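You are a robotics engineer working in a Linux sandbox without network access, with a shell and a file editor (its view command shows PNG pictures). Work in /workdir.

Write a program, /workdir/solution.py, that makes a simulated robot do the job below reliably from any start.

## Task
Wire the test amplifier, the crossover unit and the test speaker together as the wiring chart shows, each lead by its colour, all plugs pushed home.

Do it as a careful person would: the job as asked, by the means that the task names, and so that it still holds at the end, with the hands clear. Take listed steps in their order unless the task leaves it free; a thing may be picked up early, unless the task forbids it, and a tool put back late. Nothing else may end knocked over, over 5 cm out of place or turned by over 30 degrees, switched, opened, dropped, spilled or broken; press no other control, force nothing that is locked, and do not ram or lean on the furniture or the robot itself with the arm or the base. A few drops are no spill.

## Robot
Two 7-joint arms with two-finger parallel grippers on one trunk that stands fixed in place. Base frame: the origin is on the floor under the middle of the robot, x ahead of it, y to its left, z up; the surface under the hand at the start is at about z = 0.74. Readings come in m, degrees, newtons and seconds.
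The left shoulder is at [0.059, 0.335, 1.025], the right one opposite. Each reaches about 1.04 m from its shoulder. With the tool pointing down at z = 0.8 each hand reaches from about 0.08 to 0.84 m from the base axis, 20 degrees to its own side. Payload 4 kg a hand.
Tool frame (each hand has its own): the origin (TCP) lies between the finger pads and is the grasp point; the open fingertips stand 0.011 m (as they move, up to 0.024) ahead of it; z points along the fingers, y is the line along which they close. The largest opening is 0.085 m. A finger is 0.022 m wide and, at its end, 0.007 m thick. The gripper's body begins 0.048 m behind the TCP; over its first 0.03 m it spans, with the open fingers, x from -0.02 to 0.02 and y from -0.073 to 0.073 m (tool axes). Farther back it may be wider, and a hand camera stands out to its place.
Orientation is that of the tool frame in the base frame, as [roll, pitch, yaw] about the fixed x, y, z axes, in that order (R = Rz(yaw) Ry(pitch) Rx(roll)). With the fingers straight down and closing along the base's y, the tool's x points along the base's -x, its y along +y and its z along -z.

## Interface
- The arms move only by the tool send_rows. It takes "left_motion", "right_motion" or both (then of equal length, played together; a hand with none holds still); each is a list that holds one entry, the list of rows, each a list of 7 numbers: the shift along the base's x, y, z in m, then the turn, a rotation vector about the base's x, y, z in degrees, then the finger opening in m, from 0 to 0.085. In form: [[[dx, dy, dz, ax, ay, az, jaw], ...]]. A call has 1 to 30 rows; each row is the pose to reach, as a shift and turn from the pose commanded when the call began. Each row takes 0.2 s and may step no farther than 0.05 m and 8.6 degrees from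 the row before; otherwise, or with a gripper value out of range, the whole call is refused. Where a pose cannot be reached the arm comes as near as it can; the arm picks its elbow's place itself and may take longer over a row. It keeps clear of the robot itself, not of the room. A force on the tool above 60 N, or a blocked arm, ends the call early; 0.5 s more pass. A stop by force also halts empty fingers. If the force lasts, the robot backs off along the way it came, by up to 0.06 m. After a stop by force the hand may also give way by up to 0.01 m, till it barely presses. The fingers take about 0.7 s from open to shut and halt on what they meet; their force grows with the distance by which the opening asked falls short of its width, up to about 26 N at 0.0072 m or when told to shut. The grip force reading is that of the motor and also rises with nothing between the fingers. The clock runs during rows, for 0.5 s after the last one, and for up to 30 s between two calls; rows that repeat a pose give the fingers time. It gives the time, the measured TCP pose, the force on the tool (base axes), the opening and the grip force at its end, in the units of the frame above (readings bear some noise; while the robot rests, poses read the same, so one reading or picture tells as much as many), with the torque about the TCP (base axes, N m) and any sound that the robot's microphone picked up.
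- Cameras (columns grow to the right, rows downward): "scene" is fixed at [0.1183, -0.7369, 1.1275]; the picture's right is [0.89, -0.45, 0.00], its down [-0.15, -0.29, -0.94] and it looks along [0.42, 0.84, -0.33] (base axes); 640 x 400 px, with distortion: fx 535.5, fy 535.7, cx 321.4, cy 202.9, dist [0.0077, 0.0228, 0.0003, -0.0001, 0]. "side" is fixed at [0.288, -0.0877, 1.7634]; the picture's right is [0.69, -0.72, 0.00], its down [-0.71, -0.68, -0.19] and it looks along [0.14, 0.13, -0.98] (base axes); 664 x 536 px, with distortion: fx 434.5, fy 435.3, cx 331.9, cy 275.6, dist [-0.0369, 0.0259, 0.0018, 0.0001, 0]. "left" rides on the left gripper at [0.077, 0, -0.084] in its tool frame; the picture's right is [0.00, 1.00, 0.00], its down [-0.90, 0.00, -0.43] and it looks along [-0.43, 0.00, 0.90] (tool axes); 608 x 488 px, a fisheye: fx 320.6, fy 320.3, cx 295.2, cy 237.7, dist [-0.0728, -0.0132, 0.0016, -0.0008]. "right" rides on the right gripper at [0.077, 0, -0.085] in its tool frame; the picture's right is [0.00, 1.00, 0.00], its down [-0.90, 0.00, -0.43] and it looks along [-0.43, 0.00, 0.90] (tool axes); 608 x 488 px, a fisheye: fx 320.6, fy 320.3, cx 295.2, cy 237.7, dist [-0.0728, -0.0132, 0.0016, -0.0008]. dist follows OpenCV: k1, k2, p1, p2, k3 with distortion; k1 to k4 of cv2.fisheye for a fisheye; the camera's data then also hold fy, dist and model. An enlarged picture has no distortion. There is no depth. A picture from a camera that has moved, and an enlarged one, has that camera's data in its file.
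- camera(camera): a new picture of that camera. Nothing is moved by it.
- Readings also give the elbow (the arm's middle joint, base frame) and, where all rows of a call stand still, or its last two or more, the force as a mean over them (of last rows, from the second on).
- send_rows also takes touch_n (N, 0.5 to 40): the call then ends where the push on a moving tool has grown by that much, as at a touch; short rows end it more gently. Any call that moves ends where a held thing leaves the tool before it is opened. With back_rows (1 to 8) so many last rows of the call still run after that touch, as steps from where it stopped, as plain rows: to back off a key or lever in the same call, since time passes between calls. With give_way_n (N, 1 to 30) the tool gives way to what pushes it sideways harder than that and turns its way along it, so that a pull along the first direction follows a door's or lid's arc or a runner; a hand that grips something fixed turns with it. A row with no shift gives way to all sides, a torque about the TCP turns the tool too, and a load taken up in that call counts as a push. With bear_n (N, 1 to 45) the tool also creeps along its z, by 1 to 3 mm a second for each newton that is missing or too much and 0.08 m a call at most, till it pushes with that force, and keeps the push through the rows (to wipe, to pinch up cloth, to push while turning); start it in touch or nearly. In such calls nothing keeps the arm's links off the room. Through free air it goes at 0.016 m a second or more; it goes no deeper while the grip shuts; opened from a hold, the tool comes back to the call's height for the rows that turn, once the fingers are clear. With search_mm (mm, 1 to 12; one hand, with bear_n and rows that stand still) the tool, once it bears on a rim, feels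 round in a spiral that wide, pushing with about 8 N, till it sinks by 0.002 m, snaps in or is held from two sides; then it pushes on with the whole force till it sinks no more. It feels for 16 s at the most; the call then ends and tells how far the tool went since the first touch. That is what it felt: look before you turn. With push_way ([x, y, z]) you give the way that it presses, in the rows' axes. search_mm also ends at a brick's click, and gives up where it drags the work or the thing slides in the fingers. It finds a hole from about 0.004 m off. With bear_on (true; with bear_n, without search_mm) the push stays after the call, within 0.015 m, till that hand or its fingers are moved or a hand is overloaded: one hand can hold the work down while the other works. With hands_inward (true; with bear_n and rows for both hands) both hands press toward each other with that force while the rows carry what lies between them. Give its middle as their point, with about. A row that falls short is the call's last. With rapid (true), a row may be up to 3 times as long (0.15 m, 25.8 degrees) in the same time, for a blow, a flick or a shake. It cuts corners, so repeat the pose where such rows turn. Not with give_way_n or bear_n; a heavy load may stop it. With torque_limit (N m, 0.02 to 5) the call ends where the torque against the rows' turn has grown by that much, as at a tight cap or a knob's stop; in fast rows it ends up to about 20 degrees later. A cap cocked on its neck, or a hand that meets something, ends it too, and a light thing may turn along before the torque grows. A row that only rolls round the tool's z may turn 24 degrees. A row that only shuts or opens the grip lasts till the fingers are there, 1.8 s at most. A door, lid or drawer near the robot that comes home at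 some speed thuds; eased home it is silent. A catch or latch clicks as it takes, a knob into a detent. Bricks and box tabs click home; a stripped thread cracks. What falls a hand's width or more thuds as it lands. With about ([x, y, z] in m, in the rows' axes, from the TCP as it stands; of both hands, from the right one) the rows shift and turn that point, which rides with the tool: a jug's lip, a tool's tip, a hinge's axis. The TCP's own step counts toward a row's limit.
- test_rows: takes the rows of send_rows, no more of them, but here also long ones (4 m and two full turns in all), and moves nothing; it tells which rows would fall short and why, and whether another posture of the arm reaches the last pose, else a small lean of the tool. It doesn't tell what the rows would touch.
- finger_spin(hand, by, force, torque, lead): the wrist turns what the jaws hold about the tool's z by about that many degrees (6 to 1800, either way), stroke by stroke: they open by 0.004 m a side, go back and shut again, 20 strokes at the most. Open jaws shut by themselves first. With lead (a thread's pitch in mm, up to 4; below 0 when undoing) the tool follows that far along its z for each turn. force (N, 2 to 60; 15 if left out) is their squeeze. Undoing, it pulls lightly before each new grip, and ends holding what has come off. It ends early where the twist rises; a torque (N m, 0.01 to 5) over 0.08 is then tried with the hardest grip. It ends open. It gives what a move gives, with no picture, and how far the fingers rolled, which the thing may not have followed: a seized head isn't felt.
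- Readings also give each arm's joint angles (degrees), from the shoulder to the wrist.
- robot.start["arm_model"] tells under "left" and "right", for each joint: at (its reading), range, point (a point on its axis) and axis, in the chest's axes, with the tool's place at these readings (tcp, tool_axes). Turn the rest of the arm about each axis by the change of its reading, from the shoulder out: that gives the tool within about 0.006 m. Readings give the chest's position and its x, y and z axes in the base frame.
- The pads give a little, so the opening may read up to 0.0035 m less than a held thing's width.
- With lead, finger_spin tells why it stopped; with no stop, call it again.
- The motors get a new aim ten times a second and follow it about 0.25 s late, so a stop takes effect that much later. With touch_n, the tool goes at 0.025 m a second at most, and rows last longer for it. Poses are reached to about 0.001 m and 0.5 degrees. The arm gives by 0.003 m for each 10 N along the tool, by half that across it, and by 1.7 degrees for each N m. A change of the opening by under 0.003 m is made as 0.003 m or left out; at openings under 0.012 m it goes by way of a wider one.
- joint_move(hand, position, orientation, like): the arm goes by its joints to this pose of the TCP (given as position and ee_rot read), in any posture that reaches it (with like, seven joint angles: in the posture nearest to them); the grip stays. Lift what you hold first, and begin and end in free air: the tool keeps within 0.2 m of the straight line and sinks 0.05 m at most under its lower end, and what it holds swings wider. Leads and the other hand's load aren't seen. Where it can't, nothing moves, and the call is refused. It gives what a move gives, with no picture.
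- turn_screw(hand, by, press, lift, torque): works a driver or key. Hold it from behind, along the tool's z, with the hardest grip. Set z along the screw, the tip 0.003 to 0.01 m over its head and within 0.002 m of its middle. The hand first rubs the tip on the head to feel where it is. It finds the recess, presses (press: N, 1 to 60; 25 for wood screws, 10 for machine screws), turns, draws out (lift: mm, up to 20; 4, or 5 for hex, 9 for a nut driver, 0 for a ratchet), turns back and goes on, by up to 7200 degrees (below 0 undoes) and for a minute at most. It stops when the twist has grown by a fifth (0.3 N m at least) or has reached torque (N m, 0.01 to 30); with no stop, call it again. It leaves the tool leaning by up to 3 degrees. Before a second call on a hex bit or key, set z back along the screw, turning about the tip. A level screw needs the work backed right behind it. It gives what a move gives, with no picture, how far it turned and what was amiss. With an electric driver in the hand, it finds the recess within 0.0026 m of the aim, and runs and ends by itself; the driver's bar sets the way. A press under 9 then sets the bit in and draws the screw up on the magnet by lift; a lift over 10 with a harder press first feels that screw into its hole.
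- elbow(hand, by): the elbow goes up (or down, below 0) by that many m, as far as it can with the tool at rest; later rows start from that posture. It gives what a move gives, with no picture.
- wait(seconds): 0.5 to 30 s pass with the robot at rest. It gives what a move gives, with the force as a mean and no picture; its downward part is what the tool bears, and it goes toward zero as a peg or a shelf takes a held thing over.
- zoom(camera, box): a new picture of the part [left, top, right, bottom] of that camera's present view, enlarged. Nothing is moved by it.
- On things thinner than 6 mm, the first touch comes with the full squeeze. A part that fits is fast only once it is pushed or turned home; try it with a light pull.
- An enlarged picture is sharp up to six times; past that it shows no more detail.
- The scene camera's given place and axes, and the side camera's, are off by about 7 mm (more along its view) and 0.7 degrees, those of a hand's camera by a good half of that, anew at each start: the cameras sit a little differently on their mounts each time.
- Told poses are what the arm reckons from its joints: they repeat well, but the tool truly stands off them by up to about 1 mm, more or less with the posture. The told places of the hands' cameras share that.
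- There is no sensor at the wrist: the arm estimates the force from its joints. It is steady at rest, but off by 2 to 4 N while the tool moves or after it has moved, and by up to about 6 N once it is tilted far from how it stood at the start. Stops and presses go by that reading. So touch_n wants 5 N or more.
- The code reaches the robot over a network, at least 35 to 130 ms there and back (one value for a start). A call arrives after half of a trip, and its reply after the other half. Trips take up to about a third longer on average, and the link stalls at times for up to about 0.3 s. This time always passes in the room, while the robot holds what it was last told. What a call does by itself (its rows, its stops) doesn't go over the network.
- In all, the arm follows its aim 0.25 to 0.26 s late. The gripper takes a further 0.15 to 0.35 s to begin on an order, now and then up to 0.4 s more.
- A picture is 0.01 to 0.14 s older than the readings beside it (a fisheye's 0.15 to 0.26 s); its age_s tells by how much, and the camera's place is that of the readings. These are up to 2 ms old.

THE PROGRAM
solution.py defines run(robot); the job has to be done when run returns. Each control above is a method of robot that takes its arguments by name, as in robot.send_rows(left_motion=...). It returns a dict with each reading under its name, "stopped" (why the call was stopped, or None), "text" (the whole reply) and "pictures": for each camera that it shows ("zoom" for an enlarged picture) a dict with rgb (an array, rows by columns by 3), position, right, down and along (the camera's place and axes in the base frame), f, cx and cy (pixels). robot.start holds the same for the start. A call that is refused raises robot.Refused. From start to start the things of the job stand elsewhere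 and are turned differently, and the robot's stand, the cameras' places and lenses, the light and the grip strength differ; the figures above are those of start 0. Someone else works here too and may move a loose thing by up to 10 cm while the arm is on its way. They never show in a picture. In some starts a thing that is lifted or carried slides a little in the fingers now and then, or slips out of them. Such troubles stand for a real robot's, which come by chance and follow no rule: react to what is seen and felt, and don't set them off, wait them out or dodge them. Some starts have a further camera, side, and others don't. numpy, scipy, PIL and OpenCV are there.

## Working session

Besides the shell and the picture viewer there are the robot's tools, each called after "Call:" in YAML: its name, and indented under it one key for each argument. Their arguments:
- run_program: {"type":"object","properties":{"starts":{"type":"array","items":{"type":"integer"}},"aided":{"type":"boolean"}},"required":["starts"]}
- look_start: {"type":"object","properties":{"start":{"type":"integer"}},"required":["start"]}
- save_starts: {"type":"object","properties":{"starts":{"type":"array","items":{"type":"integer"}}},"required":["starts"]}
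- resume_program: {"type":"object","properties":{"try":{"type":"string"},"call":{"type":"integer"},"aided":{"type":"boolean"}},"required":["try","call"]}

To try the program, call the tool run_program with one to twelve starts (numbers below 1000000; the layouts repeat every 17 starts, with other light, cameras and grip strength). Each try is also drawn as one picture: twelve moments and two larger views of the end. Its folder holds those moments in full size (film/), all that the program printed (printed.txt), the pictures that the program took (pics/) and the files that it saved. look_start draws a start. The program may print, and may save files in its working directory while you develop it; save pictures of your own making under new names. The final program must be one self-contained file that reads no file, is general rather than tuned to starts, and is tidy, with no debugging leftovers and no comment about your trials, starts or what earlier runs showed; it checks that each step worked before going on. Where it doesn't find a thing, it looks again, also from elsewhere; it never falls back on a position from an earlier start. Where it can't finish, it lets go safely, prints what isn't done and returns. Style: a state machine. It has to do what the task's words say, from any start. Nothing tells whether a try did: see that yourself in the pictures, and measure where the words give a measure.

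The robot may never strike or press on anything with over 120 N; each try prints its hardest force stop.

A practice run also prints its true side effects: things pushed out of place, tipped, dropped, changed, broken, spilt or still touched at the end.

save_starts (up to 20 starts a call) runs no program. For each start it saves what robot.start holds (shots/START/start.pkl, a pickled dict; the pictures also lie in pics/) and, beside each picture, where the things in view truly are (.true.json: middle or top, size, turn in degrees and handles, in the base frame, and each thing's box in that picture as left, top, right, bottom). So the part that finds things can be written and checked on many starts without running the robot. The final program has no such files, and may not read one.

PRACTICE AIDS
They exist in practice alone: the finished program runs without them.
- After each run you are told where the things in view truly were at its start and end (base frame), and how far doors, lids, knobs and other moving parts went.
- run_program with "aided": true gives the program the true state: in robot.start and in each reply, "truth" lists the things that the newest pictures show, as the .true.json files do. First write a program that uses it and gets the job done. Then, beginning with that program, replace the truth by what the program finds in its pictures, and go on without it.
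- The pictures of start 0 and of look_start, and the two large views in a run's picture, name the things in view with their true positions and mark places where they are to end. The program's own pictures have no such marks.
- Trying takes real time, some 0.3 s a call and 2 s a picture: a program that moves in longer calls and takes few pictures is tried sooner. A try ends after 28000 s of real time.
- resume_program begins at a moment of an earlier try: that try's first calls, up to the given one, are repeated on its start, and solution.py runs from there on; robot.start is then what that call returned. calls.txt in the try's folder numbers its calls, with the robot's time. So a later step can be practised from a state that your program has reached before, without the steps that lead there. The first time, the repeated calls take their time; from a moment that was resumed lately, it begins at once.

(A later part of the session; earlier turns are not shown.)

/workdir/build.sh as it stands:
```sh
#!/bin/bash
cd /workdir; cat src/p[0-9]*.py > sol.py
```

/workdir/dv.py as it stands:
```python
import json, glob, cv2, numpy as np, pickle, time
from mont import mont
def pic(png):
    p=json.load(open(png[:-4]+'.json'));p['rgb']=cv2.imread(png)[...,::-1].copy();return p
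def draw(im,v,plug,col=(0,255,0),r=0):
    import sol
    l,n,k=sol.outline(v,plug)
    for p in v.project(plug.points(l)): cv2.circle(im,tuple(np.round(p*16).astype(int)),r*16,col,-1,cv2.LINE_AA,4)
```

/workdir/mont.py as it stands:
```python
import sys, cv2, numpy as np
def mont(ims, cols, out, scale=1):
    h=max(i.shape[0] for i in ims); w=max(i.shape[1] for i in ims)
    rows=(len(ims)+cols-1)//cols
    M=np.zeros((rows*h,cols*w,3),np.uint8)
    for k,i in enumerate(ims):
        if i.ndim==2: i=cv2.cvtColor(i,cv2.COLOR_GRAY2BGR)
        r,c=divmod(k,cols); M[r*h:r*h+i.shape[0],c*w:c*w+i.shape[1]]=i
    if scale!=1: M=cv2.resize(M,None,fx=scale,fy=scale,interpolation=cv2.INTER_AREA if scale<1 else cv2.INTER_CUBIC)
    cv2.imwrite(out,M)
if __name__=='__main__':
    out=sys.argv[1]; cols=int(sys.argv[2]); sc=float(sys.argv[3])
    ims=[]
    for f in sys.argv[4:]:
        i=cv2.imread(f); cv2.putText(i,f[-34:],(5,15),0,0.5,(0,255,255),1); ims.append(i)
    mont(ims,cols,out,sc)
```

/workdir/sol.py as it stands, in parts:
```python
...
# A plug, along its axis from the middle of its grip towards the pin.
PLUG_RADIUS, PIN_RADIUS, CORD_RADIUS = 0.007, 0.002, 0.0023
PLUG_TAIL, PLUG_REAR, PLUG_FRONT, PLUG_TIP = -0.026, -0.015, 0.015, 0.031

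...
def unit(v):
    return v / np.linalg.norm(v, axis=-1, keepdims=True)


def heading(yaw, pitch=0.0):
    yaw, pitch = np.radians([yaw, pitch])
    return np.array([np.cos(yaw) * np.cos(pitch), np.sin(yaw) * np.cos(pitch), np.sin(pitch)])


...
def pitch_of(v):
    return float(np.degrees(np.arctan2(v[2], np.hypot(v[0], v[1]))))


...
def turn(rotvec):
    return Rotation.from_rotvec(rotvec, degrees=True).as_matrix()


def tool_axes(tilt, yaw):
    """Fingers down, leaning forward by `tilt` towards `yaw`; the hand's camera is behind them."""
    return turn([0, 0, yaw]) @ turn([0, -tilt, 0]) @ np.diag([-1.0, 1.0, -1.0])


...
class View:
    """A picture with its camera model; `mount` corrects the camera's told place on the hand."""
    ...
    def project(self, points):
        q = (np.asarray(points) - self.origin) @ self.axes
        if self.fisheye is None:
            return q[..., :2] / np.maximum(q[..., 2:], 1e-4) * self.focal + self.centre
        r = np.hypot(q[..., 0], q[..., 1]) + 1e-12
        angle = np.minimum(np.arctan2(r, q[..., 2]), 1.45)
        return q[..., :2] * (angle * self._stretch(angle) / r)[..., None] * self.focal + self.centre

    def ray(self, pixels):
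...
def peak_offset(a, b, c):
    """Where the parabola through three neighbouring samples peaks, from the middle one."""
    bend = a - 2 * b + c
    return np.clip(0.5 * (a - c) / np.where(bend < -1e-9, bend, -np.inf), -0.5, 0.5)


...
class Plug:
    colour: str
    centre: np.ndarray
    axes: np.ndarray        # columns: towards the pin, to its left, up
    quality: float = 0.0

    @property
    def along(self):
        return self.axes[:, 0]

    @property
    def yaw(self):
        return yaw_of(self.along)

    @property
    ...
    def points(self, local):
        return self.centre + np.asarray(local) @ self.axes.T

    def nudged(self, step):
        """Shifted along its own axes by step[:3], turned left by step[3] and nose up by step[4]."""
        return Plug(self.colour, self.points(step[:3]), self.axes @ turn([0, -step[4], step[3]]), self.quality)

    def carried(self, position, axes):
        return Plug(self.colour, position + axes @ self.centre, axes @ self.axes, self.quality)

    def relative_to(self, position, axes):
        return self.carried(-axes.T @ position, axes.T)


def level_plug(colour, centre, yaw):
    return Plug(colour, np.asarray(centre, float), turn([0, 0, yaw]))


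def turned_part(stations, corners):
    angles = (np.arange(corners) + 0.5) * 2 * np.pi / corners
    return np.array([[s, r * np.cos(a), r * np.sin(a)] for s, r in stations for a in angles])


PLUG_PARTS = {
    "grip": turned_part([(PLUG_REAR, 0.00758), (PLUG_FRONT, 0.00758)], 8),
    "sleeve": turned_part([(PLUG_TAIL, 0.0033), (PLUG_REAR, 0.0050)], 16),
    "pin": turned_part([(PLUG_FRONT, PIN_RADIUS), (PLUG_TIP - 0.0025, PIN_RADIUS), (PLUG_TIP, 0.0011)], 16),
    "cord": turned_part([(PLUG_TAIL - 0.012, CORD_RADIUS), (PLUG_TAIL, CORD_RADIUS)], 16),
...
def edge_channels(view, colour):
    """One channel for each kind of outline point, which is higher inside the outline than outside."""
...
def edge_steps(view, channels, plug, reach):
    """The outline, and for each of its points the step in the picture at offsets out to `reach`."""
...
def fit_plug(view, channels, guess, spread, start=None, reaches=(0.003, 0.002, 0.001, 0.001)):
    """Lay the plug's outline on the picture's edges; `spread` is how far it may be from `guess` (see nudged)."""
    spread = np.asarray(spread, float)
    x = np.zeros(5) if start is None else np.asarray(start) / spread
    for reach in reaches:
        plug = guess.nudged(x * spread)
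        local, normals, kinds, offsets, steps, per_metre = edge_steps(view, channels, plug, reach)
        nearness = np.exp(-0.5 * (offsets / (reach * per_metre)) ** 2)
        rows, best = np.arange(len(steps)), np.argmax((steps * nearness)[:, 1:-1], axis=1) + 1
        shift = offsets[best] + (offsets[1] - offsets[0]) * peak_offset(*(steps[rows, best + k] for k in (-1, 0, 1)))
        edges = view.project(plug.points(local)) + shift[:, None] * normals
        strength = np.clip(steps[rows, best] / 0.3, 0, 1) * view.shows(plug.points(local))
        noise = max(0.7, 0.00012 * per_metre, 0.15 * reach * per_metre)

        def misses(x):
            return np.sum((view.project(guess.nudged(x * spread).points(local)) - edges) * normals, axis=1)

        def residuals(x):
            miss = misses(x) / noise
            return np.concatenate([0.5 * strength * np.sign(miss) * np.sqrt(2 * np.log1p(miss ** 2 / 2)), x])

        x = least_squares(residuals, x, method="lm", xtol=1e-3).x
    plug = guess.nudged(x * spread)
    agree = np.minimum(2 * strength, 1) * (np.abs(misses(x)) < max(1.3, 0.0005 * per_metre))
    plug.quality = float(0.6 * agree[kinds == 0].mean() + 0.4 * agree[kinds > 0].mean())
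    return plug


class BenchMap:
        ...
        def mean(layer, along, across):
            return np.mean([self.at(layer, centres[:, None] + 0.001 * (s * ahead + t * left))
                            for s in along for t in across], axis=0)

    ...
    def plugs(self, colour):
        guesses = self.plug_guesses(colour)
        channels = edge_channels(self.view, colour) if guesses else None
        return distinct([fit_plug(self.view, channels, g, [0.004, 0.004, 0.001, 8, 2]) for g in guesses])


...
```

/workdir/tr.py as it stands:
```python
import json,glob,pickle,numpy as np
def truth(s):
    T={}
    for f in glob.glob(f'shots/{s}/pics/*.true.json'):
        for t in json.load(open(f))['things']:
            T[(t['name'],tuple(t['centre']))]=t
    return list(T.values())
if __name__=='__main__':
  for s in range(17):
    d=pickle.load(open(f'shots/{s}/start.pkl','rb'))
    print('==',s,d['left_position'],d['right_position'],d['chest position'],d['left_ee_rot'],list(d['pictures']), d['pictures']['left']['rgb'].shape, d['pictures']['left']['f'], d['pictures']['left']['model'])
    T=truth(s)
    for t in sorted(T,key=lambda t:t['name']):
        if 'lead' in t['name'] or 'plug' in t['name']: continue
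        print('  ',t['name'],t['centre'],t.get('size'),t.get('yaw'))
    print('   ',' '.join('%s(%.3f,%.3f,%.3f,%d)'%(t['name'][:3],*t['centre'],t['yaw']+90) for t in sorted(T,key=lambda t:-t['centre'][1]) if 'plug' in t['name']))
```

```bash
cd /workdir; ls runs; ls runs/004_start0/pics runs/003_start0/pics runs/002_start0/pics | grep png | tr '\n' ' '; cat lib0.py; cat cam.py | head -50; cat ex3.py; tail -40 runs/004_start0/printed.txt
```

```text
002_start0
003_start0
004_start0
005_start0
005_start11
005_start12
005_start13
005_start16
005_start5
006_start0
006_start11
006_start12
006_start13
006_start5
000_left.png 000_right.png 000_scene.png 000_side.png 002_right.png 004_right.png 005_zoom.png 008_right.png 009_zoom.png 011_right.png 012_zoom.png 013_scene.png 000_left.png 000_right.png 000_scene.png 000_side.png 007_zoom.png 010_zoom.png 011_zoom.png 013_zoom.png 014_zoom.png 016_zoom.png 017_zoom.png 018_scene.png 022_zoom.png 023_zoom.png 029_zoom.png 030_zoom.png 037_zoom.png 038_scene.png 039_right.png 000_left.png 000_right.png 000_scene.png 000_side.png 007_zoom.png 011_zoom.png 012_zoom.png 016_zoom.png 017_zoom.png 023_zoom.png 024_zoom.png 032_zoom.png 033_zoom.png 044_zoom.png 046_zoom.png 047_scene.png 048_right.png import numpy as np, cv2, pickle, time
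from scipy.spatial.transform import Rotation as Rot
def toolR(tilt=0,yaw=0):
    return Rot.from_euler('z',yaw,degrees=True).as_matrix()@Rot.from_euler('y',-tilt,degrees=True).as_matrix()@np.diag([-1.,1,-1])
class Arm:
    def __init__(s,robot,h):
        s.r=robot;s.h=h;st=robot.start
        s.p=np.array(st[h+'_position']);s.R=Rot.from_euler('xyz',st[h+'_ee_rot'],degrees=True).as_matrix();s.jaw=0.085
    def go(s,p,R=None,jaw=None,step=0.04,hold=0,**kw):
        R=s.R if R is None else R; jaw=s.jaw if jaw is None else jaw
        d=np.array(p)-s.p; rv=Rot.from_matrix(R@s.R.T).as_rotvec(degrees=True)
        n=max(1,int(np.ceil(max(np.linalg.norm(d)/step,np.linalg.norm(rv)/7))))
        rows=[[*(d*k/n),*(rv*k/n),jaw] for k in range(1,n+1)]
        rows+= [rows[-1]]*hold
        rows=[[float(x) for x in r] for r in rows]
        t=time.time()
        o=s.r.send_rows(**{s.h+'_motion':[rows]},**kw)
        s.p=np.array(p,float);s.R=R;s.jaw=jaw
        s.o=o
        print('go',s.h,np.round(p,4),'->',o[s.h+'_position'],o[s.h+'_ee_rot'],'F',o[s.h+'_contact_force'],'w',o[s.h+'_gripper_width'],o[s.h+'_gripper_force'],o['stopped'],'t',o['t'],list(o.get('pictures',{})),round(time.time()-t,2))
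        return o
def save(o,name):
    pickle.dump(o,open(name+'.pkl','wb'))
import numpy as np, cv2, json, pickle
class View:
    def __init__(s,p):
        s.rgb=p['rgb'];s.o=np.array(p['position'],float)
        R=np.array([p['right'],p['down'],p['along']],float).T
        U,_,V=np.linalg.svd(R);s.R=U@V
        s.f=np.array([p['f'],p.get('fy',p['f'])]);s.c=np.array([p['cx'],p['cy']]);s.model=p.get('model');s.dist=np.array(p.get('dist',[0]*5),float)
    def project(s,P):
        q=(np.asarray(P,float)-s.o)@s.R
        if s.model=='fisheye':
            r=np.hypot(q[...,0],q[...,1])+1e-12;t=np.arctan2(r,q[...,2]);k=s.dist;t2=t*t
            d=t*(1+t2*(k[0]+t2*(k[1]+t2*(k[2]+t2*k[3]))))
            xy=q[...,:2]*(d/r)[...,None]
        else:
            xy=q[...,:2]/q[...,2:]
            if s.model=='radial':
                k1,k2,p1,p2,k3=s.dist;x,y=xy[...,0],xy[...,1];r2=x*x+y*y;g=1+r2*(k1+r2*(k2+r2*k3))
                xy=np.stack([x*g+2*p1*x*y+p2*(r2+2*x*x),y*g+p1*(r2+2*y*y)+2*p2*x*y],-1)
        return xy*s.f+s.c
    def ray(s,uv):
        xy=(np.asarray(uv,float)-s.c)/s.f
        if s.model=='fisheye':
            d=np.linalg.norm(xy,axis=-1)+1e-12;t=d.copy();k=s.dist
            for _ in range(20):
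                t2=t*t;t=d/(1+t2*(k[0]+t2*(k[1]+t2*(k[2]+t2*k[3]))))
            v=np.concatenate([xy*(np.sin(t)/d)[...,None],np.cos(t)[...,None]],-1)
        else:
            if s.model=='radial':
                xy=cv2.undistortPoints(xy.reshape(-1,1,2),np.eye(3),s.dist).reshape(xy.shape)
            v=np.concatenate([xy,np.ones_like(xy[...,:1])],-1);v/=np.linalg.norm(v,axis=-1,keepdims=True)
        return v@s.R.T
    def warp(s,P):
        uv=s.project(P).astype(np.float32)
        return cv2.remap(s.rgb,uv[...,0],uv[...,1],cv2.INTER_CUBIC)
def load(png):
    p=json.load(open(png[:-4]+'.json'));p['rgb']=cv2.imread(png)[...,::-1].copy();return View(p)
def zoomat(robot,cam,P,half,base=None):
    v=View(robot.camera(camera=cam)['pictures'][cam]) if base is None else View(base)
    u=v.project(np.array(P))
    return robot.zoom(camera=cam,box=[int(u[0]-half),int(u[1]-half),int(u[0]+half),int(u[1]+half)])
def run(robot):
    A=Arm(robot,'right'); sc=robot.start['pictures']['scene']
    tilt=15
    yaw=-19; a=np.array([np.cos(np.radians(yaw)),np.sin(np.radians(yaw)),0])
    c=np.array([0.482,-0.235,0.747])-0.0025*a-0.002*a
    R=toolR(tilt,yaw); L=0.0235-0.0030
    g=c-R[:,2]*L
    A.go(g+[0,0,0.04],R,jaw=0.032,hold=3)
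    A.go(g,step=0.01,hold=1)
    A.go(g,jaw=0.0)
    A.go(g+[0,0,0.033],step=0.01)
    s=np.array([0.610,-0.2293,0.7812]); R=toolR(tilt,0)
    home=s-[0.017,0,0]-R[:,2]*L
    A.go(home-[0.022,0,0],R,step=0.02,hold=2)
    robot.zoom(camera='right',box=[245,255,345,355])
    for d in [0.018,0.016,0.014,0.012,0.010,0.008,0.006,0.004,0.002,0.0,-0.002,-0.004,-0.006,-0.008,-0.010,-0.012,-0.014]:
        o=A.go(home-[d,0,0],hold=2)
        if d in (0.016,0.010,0.002,-0.010):
            zoomat(robot,'scene',s,40,sc)
            robot.zoom(camera='right',box=[245,255,345,355])
        print(o['text'].split('chest axes')[1][55:],o['right_moment'])
        if abs(o['right_contact_force'][0])>27: break
    A.go(np.array(o['right_position']),hold=2)
    for d in range(3): o=A.go(A.p-[0.001,0,0],hold=2)
    A.go(A.p+[0.003,0,0],hold=2)
    A.go(A.p,jaw=0.03)
    robot.zoom(camera='right',box=[245,255,345,355])
    A.go(A.p+[-0.01,0,0.06])
    zoomat(robot,'scene',s,40,sc)
    robot.camera(camera='scene');robot.camera(camera='right')
go right [ 0.5717 -0.2293  0.801 ] -> [0.5711, -0.2297, 0.8004] [180.0, 14.9, 179.9] F [-0.8, -0.6, 3.0] w 0.0137 25.8 None t 11.6 [] 1.68
 [0.16, -0.02, 0.15]
go right [ 0.5737 -0.2293  0.801 ] -> [0.5729, -0.2295, 0.8016] [-179.9, 15.0, 179.8] F [-1.5, -2.4, 1.9] w 0.0137 25.8 None t 12.8 [] 1.36
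1.0]] [0.12, 0.07, 0.09]
go right [ 0.5757 -0.2293  0.801 ] -> [0.5743, -0.2298, 0.8015] [-179.9, 14.9, 179.8] F [-4.9, -3.2, 5.0] w 0.0137 25.8 None t 14.0 [] 1.22
1.0]] [0.18, 0.02, 0.13]
go right [ 0.5777 -0.2293  0.801 ] -> [0.5763, -0.2297, 0.8017] [-179.9, 14.9, 179.8] F [-6.1, -1.7, 4.8] w 0.0137 25.5 None t 15.1 [] 1.27
1.0]] [0.04, -0.01, 0.0]
go right [ 0.5797 -0.2293  0.801 ] -> [0.5772, -0.2295, 0.8016] [-179.9, 14.8, 179.8] F [-7.0, -2.6, 5.4] w 0.0137 25.6 None t 16.4 [] 1.36
1.0]] [0.22, -0.02, 0.01]
go right [ 0.5817 -0.2293  0.801 ] -> [0.5807, -0.2297, 0.8017] [-179.9, 15.0, 179.8] F [-2.9, -3.2, 2.7] w 0.0137 25.6 None t 17.5 [] 1.35
1.0]] [0.32, -0.04, 0.14]
go right [ 0.5837 -0.2293  0.801 ] -> [0.5811, -0.2297, 0.8018] [-179.9, 14.9, 179.9] F [-5.7, -2.7, 3.7] w 0.0137 25.7 None t 18.7 [] 1.43
1.0]] [0.32, -0.1, 0.17]
go right [ 0.5857 -0.2293  0.801 ] -> [0.5821, -0.2295, 0.8017] [-179.8, 14.8, 179.9] F [-8.6, -2.1, 4.7] w 0.0137 25.7 None t 19.8 [] 1.17
1.0]] [0.13, -0.06, 0.14]
go right [ 0.5877 -0.2293  0.801 ] -> [0.5829, -0.2297, 0.802] [-179.8, 14.6, 179.9] F [-13.1, -2.7, 5.2] w 0.0137 25.6 None t 21.1 [] 1.58
1.0]] [0.19, -0.23, 0.14]
go right [ 0.5897 -0.2293  0.801 ] -> [0.5838, -0.2297, 0.8018] [-179.8, 14.5, 179.9] F [-14.3, -2.5, 5.5] w 0.0137 25.6 None t 22.2 [] 1.22
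1.0]] [0.12, -0.22, 0.14]
go right [ 0.5917 -0.2293  0.801 ] -> [0.5879, -0.2297, 0.8017] [-179.9, 14.7, 179.8] F [-8.4, -2.2, 6.7] w 0.0137 26.1 None t 23.4 [] 1.8
1.0]]
heard: snap [0.19, 0.18, 0.21]
go right [ 0.5937 -0.2293  0.801 ] -> [0.588, -0.2297, 0.8018] [-179.8, 14.6, 179.9] F [-12.5, -2.3, 8.3] w 0.0137 25.9 None t 24.5 [] 1.51
1.0]] [0.19, 0.19, 0.23]
go right [ 0.5957 -0.2293  0.801 ] -> [0.5881, -0.2297, 0.8019] [-179.7, 14.3, 179.9] F [-16.6, -2.5, 9.5] w 0.0137 26.4 None t 25.7 [] 1.37
1.0]] [0.18, 0.2, 0.22]
go right [ 0.5977 -0.2293  0.801 ] -> [0.5882, -0.2297, 0.8018] [-179.7, 14.2, 179.9] F [-18.8, -3.1, 10.1] w 0.0137 25.8 None t 26.8 [] 1.64
1.0]] [0.16, 0.26, 0.21]
go right [ 0.5997 -0.2293  0.801 ] -> [0.5884, -0.2297, 0.8017] [-179.6, 13.9, 180.0] F [-22.9, -4.0, 12.2] w 0.0137 25.6 None t 28.1 [] 1.33
1.0]] [0.19, 0.29, 0.2]
go right [ 0.6017 -0.2293  0.801 ] -> [0.5884, -0.2299, 0.8016] [-179.6, 13.6, 180.0] F [-25.7, -3.4, 13.2] w 0.0137 25.7 None t 29.2 [] 1.43
1.0]] [0.2, 0.34, 0.21]
go right [ 0.5884 -0.2299  0.8016] -> [0.5879, -0.23, 0.8011] [180.0, 14.7, 179.9] F [-1.5, -0.3, 1.2] w 0.0137 25.6 None t 30.4 [] 1.76
go right [ 0.5874 -0.2299  0.8016] -> [0.588, -0.2295, 0.801] [180.0, 14.8, 179.9] F [1.7, -0.5, -0.8] w 0.0137 25.8 None t 31.6 [] 1.09
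go right [ 0.5864 -0.2299  0.8016] -> [0.588, -0.2296, 0.8009] [180.0, 14.8, 179.9] F [2.7, 0.4, -1.3] w 0.0137 26.2 None t 32.7 [] 1.04
go right [ 0.5854 -0.2299  0.8016] -> [0.588, -0.2296, 0.8009] [180.0, 14.9, 179.9] F [4.5, 0.0, -2.0] w 0.0137 26.2 None t 33.8 [] 1.02
go right [ 0.5884 -0.2299  0.8016] -> [0.588, -0.2296, 0.801] [180.0, 14.8, 179.9] F [-0.1, -0.2, -0.3] w 0.0137 25.8 None t 35.0 [] 1.03
go right [ 0.5884 -0.2299  0.8016] -> [0.5881, -0.2295, 0.8013] [180.0, 14.8, 179.9] F [-0.3, 1.2, 2.7] w 0.03 0.0 None t 36.1 [] 1.25
go right [ 0.5784 -0.2299  0.8616] -> [0.5781, -0.2296, 0.8619] [-179.9, 15.1, 180.0] F [0.1, -0.2, 1.2] w 0.03 0.1 None t 37.1 [] 0.49
```

View /workdir/runs/004_start0/pics/007_zoom.png

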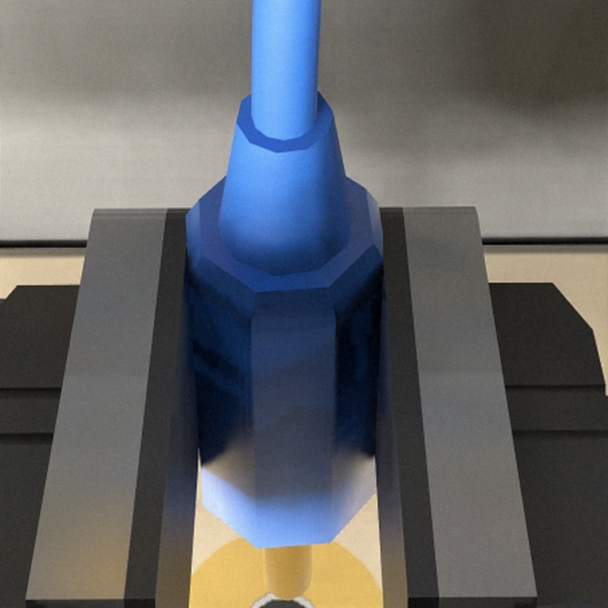

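```bash
cd /workdir; python3 mont.py view/a.png 3 0.8 runs/002_start0/pics/005_zoom.png runs/002_start0/pics/009_zoom.png runs/002_start0/pics/012_zoom.png runs/004_start0/pics/044_zoom.png runs/004_start0/pics/011_zoom.png runs/004_start0/pics/046_zoom.png; cat runs/002_start0/pics/005_zoom.json; cat ex1.py
```

```text
{"position": [0.4014, -0.208, 0.8743], "right": [0.3271, 0.945, 0.0015], "down": [0.8543, -0.2963, 0.4271], "along": [0.404, -0.1384, -0.9042], "f": 1111.8, "cx": 284.4, "cy": 138.1, "age_s": 0.224}def run(robot):
    A=Arm(robot,'right')
    print([k for k in robot.start])
    print(robot.start.get('truth'))
    o=A.go([0.46,-0.235,0.86],toolR(0,-19))
    print(o['text'])
    o=robot.camera(camera='right');print(o['text']);save(o,'a')
    o=A.go([0.475,-0.233,0.79],toolR(0,-19),jaw=0.035,hold=3)
    o=robot.camera(camera='right');save(o,'b')
    o=robot.zoom(camera='right',box=[220,200,380,360]);print(o['text']);save(o,'c')
    print({k:v for k,v in o['pictures']['zoom'].items() if k!='rgb'},o['pictures']['zoom']['rgb'].shape)
    o=A.go([0.50,-0.25,0.84],toolR(35,0),jaw=0.085,hold=3)
    o=robot.camera(camera='right');save(o,'d')
    o=robot.zoom(camera='right',box=[120,60,480,330]);save(o,'e')
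    o=A.go([0.50,-0.0,0.84],toolR(35,0),jaw=0.085,hold=3)
    o=robot.camera(camera='right');save(o,'f')
    o=robot.zoom(camera='scene',box=[370,300,470,370]);save(o,'g')
    o=robot.camera(camera='scene');save(o,'h')
```

View /workdir/view/a.png

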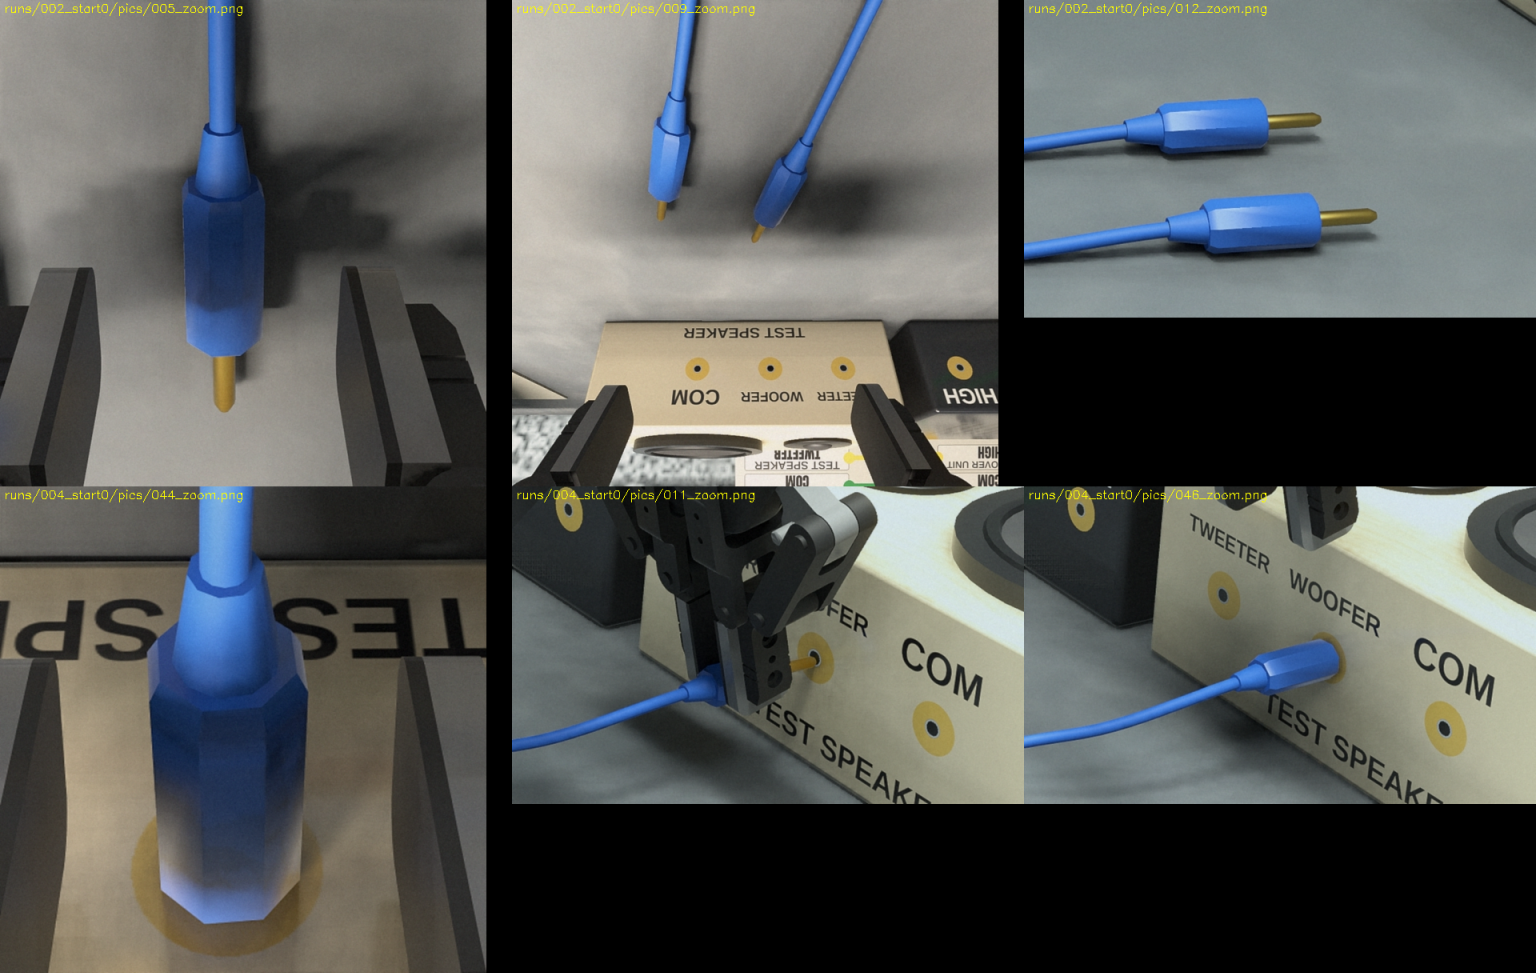

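```bash
cd /workdir; python3 - <<'E'
import cv2
a=cv2.imread('runs/002_start0/pics/012_zoom.png')[220:320,150:470]
a=cv2.resize(a,None,fx=4.5,fy=4.5,interpolation=cv2.INTER_CUBIC)
b=cv2.imread('runs/002_start0/pics/005_zoom.png')[130:530,200:360]
b=cv2.resize(cv2.rotate(b,cv2.ROTATE_90_COUNTERCLOCKWISE),None,fx=3.6,fy=3.6,interpolation=cv2.INTER_CUBIC)
import numpy as np
cv2.imwrite('view/a.png',np.vstack([a,b]))
E
python3 - <<'E'
import sys;sys.path.insert(0,'/workdir')
import os;os.chdir('/workdir')
from tr import truth
for t in truth(0):
    if 'blue' in t['name'] or 'speaker' in t['name']: print(t)
E
```

```text
{'name': 'blue lead', 'centre': [0.357, -0.217, 0.743], 'corners': [[0.273, -0.201, 0.742], [0.442, -0.272, 0.747], [0.457, -0.226, 0.747], [0.283, -0.174, 0.742]], 'top_z': 0.747, 'box': [15, 51, 69, 170]}
{'name': 'blue plug', 'centre': [0.482, -0.235, 0.747], 'size': [0.014, 0.014, 0.057], 'yaw': -109.0, 'tilt': 90, 'foot_top_z': [0.739, 0.754], 'box': [31, 161, 42, 193]}
{'name': 'blue plug', 'centre': [0.467, -0.28, 0.747], 'size': [0.014, 0.014, 0.057], 'yaw': -109.0, 'tilt': 90, 'foot_top_z': [0.739, 0.754], 'box': [19, 156, 29, 187]}
{'name': 'test speaker', 'centre': [0.685, -0.25, 0.786], 'size': [0.23, 0.15, 0.093], 'yaw': -90.0, 'tilt': 0, 'foot_top_z': [0.74, 0.833], 'box': [0, 239, 96, 337]}
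```

View /workdir/view/a.png

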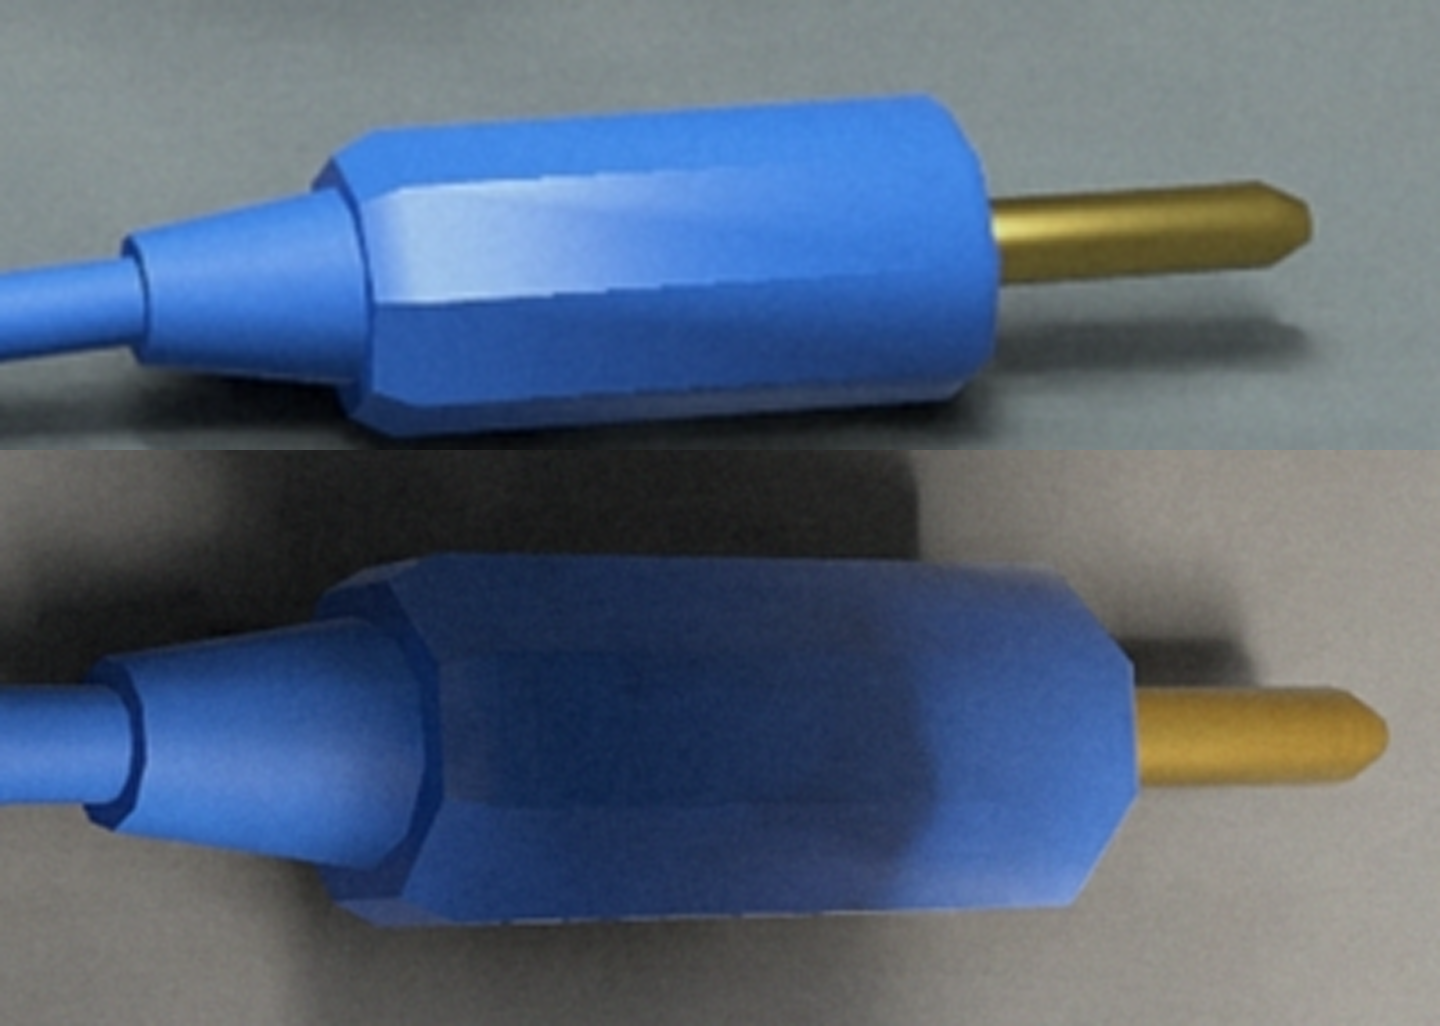

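```bash
cd /workdir; ./build.sh; cat > cal1.py <<'E'
import sol,numpy as np,cv2,json
from sol import *
from dv import *
mR=np.array([1.1e-3,-6.2e-3,1.3e-3,0,0.2,0.3])
def parts(d):
    R,c,Rr,rear,tail,rt,rb,rp,tip,cone,rtip=d*1e-3
    return {"grip": turned_part([(rear,Rr),(rear+c,R),(0.015,R)],8),
     "sleeve": turned_part([(tail,rt),(rear,rb)],16),
     "pin": turned_part([(0.015,rp),(tip-cone,rp),(tip,rtip)],16),
     "cord": turned_part([(tail-0.012,0.0022),(tail,0.0022)],16)}
d0=np.array([7,2,6,-15,-25,3,4.4,2,31,2,0.8])
def outl(view,plug,P):
    hulls={}
    for name,part in P.items():
        px=view.project(plug.points(part)).astype(np.float32);o=cv2.convexHull(px,returnPoints=False)[:,0];hulls[name]=o,px[o]
    out=[]
    for name in("grip","sleeve","pin"):
        o,px=hulls[name]
        for a,b,pa,pb in zip(o,np.roll(o,-1),px,np.roll(px,-1,0)):
            n=unit(np.array([pb[1]-pa[1],pa[0]-pb[0]])+1e-9);n*=np.sign(n@(pa-px.mean(0)))
            cnt=int(np.ceil(np.linalg.norm(P[name][b]-P[name][a])/(0.003 if abs(P[name][b][0]-P[name][a][0])>0.02 else 0.001)))
            for t in (np.arange(cnt)+.5)/cnt:
                p=tuple(float(v) for v in pa+t*(pb-pa))
                over=[m for m in hulls if m!=name and cv2.pointPolygonTest(hulls[m][1],p,False)>=0]
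                if not over or (name=='grip' and over==['pin']): out.append((name,a,b,t))
    return out
a19=heading(-19)
data=[('runs/002_start0/pics/005_zoom.png',mR,level_plug('blue',np.array([0.482,-0.235,0.747])-0.0025*a19,-19),[1,1,.3,1,.3]),
('runs/002_start0/pics/009_zoom.png',mR,level_plug('blue',np.array([0.482,-0.235,0.747])-0.0025*a19,-19),[1,1,.3,1,.3]),
('runs/002_start0/pics/009_zoom.png',mR,level_plug('blue',np.array([0.467,-0.28,0.747])-0.0025*a19,-19),[1,1,.3,1,.3]),
('runs/004_start0/pics/044_zoom.png',mR,level_plug('blue',[0.595,-0.2297,0.782],0),[.5,.7,.5,1,1]),
]
# scene pictures: shift the guess so that it falls on the plug
for c,pix in (([0.482,-0.235,0.747],(302,147)),([0.467,-0.28,0.747],(311,272))):
    p=pic('runs/002_start0/pics/012_zoom.png');v=View(p);g=level_plug('blue',np.array(c)-0.0025*a19,-19)
    print(v.project(g.centre))
    pix={147:(237,153),272:(297,279)}[pix[1]]
    g.centre=v.origin+v.ray(pix)*np.linalg.norm(g.centre-v.origin)
    data.append(('runs/002_start0/pics/012_zoom.png',np.zeros(6),g,[3,3,3,1,1]))
V=[View(pic(f),m) for f,m,_,_ in data];C=[edge_channels(v,'blue') for v in V]
d=d0.copy();X=np.zeros((len(data),6))
def pose(i,x):
    g=data[i][2].nudged(x[:5]*np.array([1e-3]*3+[1,1]));g.axes=g.axes@turn([x[5],0,0]);return g
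for it,reach in enumerate([.002,.002,.0015,.001,.001,.0007,.0007]):
    P=parts(d);sol.PLUG_PARTS=P;E=[]
    for i,v in enumerate(V):
        pl=pose(i,X[i]);local,normals,kinds,offsets,steps,pm=edge_steps(v,C[i],pl,reach)
        near=np.exp(-.5*(offsets/(reach*pm))**2);rows=np.arange(len(steps));best=np.argmax((steps*near)[:,1:-1],1)+1
        sh=offsets[best]+(offsets[1]-offsets[0])*peak_offset(*(steps[rows,best+k] for k in(-1,0,1)))
        E.append((outl(v,pl,P),view_e:=v.project(pl.points(local))+sh[:,None]*normals,normals,np.clip(steps[rows,best]/.3,0,1),pm))
        assert len(E[-1][0])==len(local)
    def res(z):
        P=parts(z[:11]);r=[(z[:11]-d0)/3]
        for i,v in enumerate(V):
            x=z[11+6*i:17+6*i];o,e,n,s,pm=E[i]
            loc=np.array([P[m][a]+t*(P[m][b]-P[m][a]) for m,a,b,t in o])
            m=np.sum((v.project(pose(i,x).points(loc))-e)*n,1)/max(.7,.00012*pm,.15*reach*pm)
            r+=[.5*s*np.sign(m)*np.sqrt(2*np.log1p(m*m/2)),x/np.array(data[i][3]+[8])]
        return np.concatenate(r)
    z=least_squares(res,np.r_[d,X.ravel()]).x;d=z[:11];X=z[11:].reshape(-1,6)
print(dict(zip('R,c,Rr,rear,tail,rt,rb,rp,tip,cone,rtip'.split(','),d.round(2))));print(X.round(2))
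sol.PLUG_PARTS=parts(d)
ims=[]
for i,v in enumerate(V):
    im=v.rgb[...,::-1].copy();pl=pose(i,X[i]);draw(im,v,pl)
    c=v.project(pl.centre);h=0.036*v.focal[0]/np.linalg.norm(pl.centre-v.origin);s=250/h
    ims.append(cv2.warpAffine(im,np.array([[s,0,250-s*c[0]],[0,s,250-s*c[1]]]),(500,500),flags=cv2.INTER_CUBIC))
mont(ims,3,'view/a.png')
E
python3 cal1.py
```

```text
[183.87648286 140.14134152]
[243.64469274 257.73779659]
{'R': np.float64(7.01), 'c': np.float64(2.23), 'Rr': np.float64(5.97), 'rear': np.float64(-14.83), 'tail': np.float64(-24.75), 'rt': np.float64(3.0), 'rb': np.float64(4.48), 'rp': np.float64(1.8), 'tip': np.float64(32.53), 'cone': np.float64(1.98), 'rtip': np.float64(0.82)}
[[-1.41  0.08 -0.38 -0.13 -0.03 -4.55]
 [-1.57  0.6  -0.27 -0.06 -0.18 -2.2 ]
 [-2.17 -0.07 -0.22 -0.28 -0.13 -3.66]
 [-0.99  0.02 -0.83 -0.44 -0.02 -4.24]
 [-1.69 -2.11  0.45 -0.09 -0.83 -6.31]
 [-1.61 -1.97  1.63 -0.29 -0.72 -7.54]]
```

View /workdir/view/a.png

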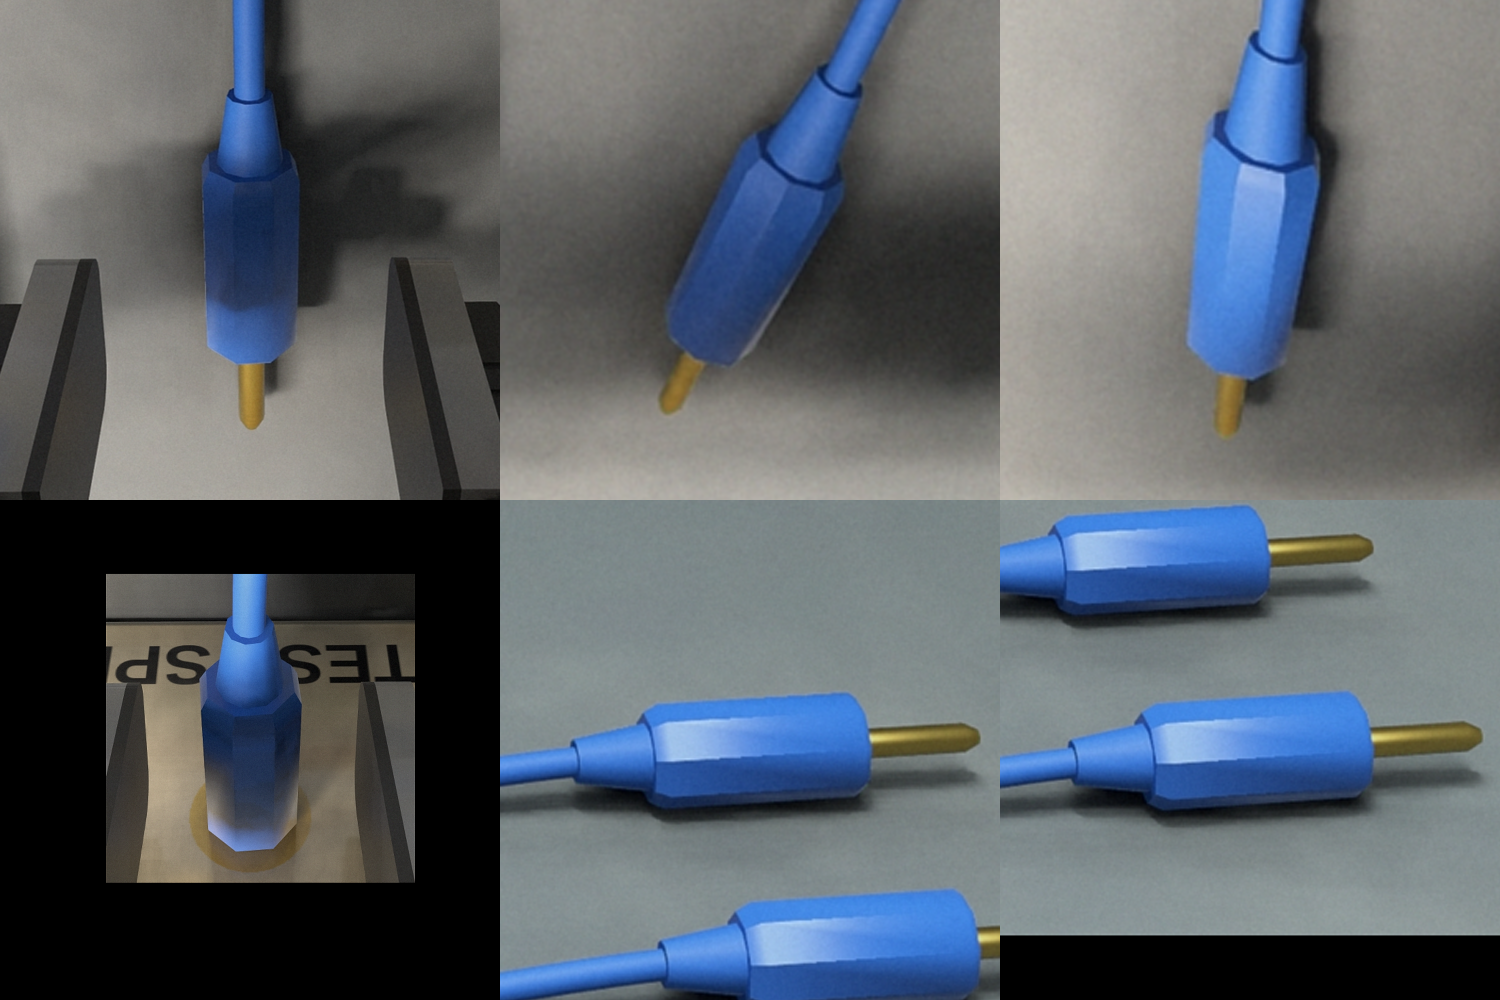

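```bash
cd /workdir; python3 - <<'E'
import re
s=open('src/p1_base.py').read()
s=s.replace("PLUG_RADIUS, PIN_RADIUS, CORD_RADIUS = 0.007, 0.002, 0.0023","PLUG_RADIUS, PIN_RADIUS, CORD_RADIUS = 0.007, 0.00185, 0.0022")
s=s.replace("-0.026, -0.015, 0.015, 0.031","-0.0248, -0.0149, 0.015, 0.0325")
open('src/p1_base.py','w').write(s)
s=open('src/p3_plug.py').read()
s=s.replace('''"grip": turned_part([(PLUG_REAR, 0.00758), (PLUG_FRONT, 0.00758)], 8),''','''"grip": turned_part([(PLUG_REAR, 0.006), (PLUG_REAR + 0.0022, PLUG_RADIUS), (PLUG_FRONT, PLUG_RADIUS)], 8),''')
s=s.replace("[(PLUG_TAIL, 0.0033), (PLUG_REAR, 0.0050)]","[(PLUG_TAIL, 0.003), (PLUG_REAR, 0.0045)]")
s=s.replace("(PLUG_TIP - 0.0025, PIN_RADIUS), (PLUG_TIP, 0.0011)","(PLUG_TIP - 0.002, PIN_RADIUS), (PLUG_TIP, 0.0008)")
s=s.replace('''turned left by step[3] and nose up by step[4]."""
        return Plug(self.colour, self.points(step[:3]), self.axes @ turn([0, -step[4], step[3]]), self.quality)''','''turned left by step[3], nose up by step[4], rolled by step[5]."""
        return Plug(self.colour, self.points(step[:3]), self.axes @ turn([0, -step[4], step[3]]), self.quality, self.roll + step[5])''')
s=s.replace("    quality: float = 0.0\n","    quality: float = 0.0\n    roll: float = 0.0       # of its eight flats\n")
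s=s.replace("axes @ self.axes, self.quality)","axes @ self.axes, self.quality, self.roll)")
s=s.replace('''    def nudged(self''','''    def surface(self, local):
        return self.points(local @ turn([self.roll, 0, 0]).T)

    def nudged(self''')
s=s.replace("plug.points(part)","plug.surface(part)").replace(".points(local))",".surface(local))")
s=s.replace("x = np.zeros(5) if","x = np.zeros(6) if").replace("[0.004, 0.004, 0.001, 8, 2]","[0.004, 0.004, 0.001, 8, 2, 1]")
open('src/p3_plug.py','w').write(s)
s=open('dv.py').read()
s=s.replace("plug.points(l)): cv2.circle(im,tuple(np.round(p*16).astype(int)),r*16,col,-1,cv2.LINE_AA,4)","plug.surface(l)): cv2.circle(im,tuple(int(q) for q in np.round(p)),r,col,-1)")
open('dv.py','w').write(s)
E
./build.sh; cat > t1.py <<'E'
from sol import *
from dv import *
mR=np.array([1.1e-3,-6.2e-3,1.3e-3,0,0.2,0.3])
R=tool_axes(15,0)
inh=level_plug('blue',R[:,2]*0.0205+[0.001,0,0],0).relative_to(np.zeros(3),R)
ims=[]
for f in ['004_start0/pics/007','004_start0/pics/012','004_start0/pics/017','004_start0/pics/024','004_start0/pics/033','003_start0/pics/007','003_start0/pics/011','003_start0/pics/014']:
    p=pic('runs/'+f+'_zoom.png');v=View(p,mR);v0=View(p)
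    T=v0.axes@np.array([[0,1,0],[-0.9,0,-0.4305],[-0.4305,0,0.9]]);u,_,vt=np.linalg.svd(T);T=u@vt
    pos=v0.origin-T@[0.077,0,-0.085]
    g=inh.carried(pos,T);t=time.time()
    ch=edge_channels(v,'blue')
    out=[fit_plug(v,ch,g,[.003,.002,.003,3,5,20],[0,0,0,0,0,r]) for r in (0,20)]
    for q in out:
        print(f,(g.axes.T@(q.centre-g.centre)*1e3).round(2),'tip',q.tip.round(4),round(q.yaw,1),round(pitch_of(q.along),1),round(q.roll,1),round(q.quality,2),round(time.time()-t,2))
    im=v.rgb[...,::-1].copy();draw(im,v,out[0],r=1);ims.append(im)
mont(ims,4,'view/a.png',0.65)
E
python3 t1.py
```

```text
004_start0/pics/007 [ 2.57 -0.09 -0.51] tip [ 0.6065 -0.2296  0.7805] -0.6 0.8 -1.3 0.85 0.07
004_start0/pics/007 [ 2.93 -0.   -0.78] tip [ 0.6068 -0.2294  0.7804] -0.4 1.0 23.5 0.82 0.07
004_start0/pics/012 [ 0.98 -0.03  0.63] tip [ 0.6099 -0.2294  0.7802] -0.4 -0.8 -2.8 0.85 0.06
004_start0/pics/012 [ 2.96 -0.01 -0.69] tip [ 0.6118 -0.2294  0.7801] -0.5 1.4 17.2 0.82 0.06
004_start0/pics/017 [-0.87 -0.02  2.01] tip [ 0.6132 -0.2298  0.7817] -0.6 -2.6 -3.2 0.96 0.05
004_start0/pics/017 [0.07 0.02 1.2 ] tip [ 0.6142 -0.2298  0.7812] -0.6 -2.1 11.3 0.89 0.05
004_start0/pics/024 [ 0.46 -0.1   1.03] tip [ 0.6206 -0.23    0.7817] -0.7 -1.2 -0.5 0.69 0.05
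004_start0/pics/024 [ 0.73 -0.09  0.85] tip [ 0.6209 -0.23    0.7818] -0.6 -0.6 5.2 0.67 0.05
004_start0/pics/033 [-1.05 -0.09  2.1 ] tip [ 0.6249 -0.23    0.7818] -0.6 -3.0 -1.5 0.82 0.05
004_start0/pics/033 [ 0.45 -0.1   0.91] tip [ 0.6265 -0.23    0.7815] -0.7 -1.4 9.0 0.73 0.05
003_start0/pics/007 [ 0.83 -0.45  0.93] tip [ 0.174  -0.6243  1.0307] 64.5 -67.8 8.2 0.03 0.06
003_start0/pics/007 [-0.75  0.6  -0.77] tip [ 0.1753 -0.6244  1.0326] 63.7 -68.8 -0.7 0.02 0.06
003_start0/pics/011 [ 1.54 -0.09  0.09] tip [ 0.5095 -0.2462  0.7467] -19.6 0.7 -3.4 0.95 0.05
003_start0/pics/011 [ 1.82 -0.1  -0.1 ] tip [ 0.5097 -0.2463  0.7466] -19.6 0.9 35.1 0.96 0.05
003_start0/pics/014 [ 2.28 -0.04 -0.29] tip [ 0.5109 -0.2461  0.7796] -19.5 0.7 -2.0 0.95 0.05
003_start0/pics/014 [ 3.07 -0.03 -0.9 ] tip [ 0.5117 -0.2463  0.7793] -19.5 1.2 26.2 0.93 0.05
```

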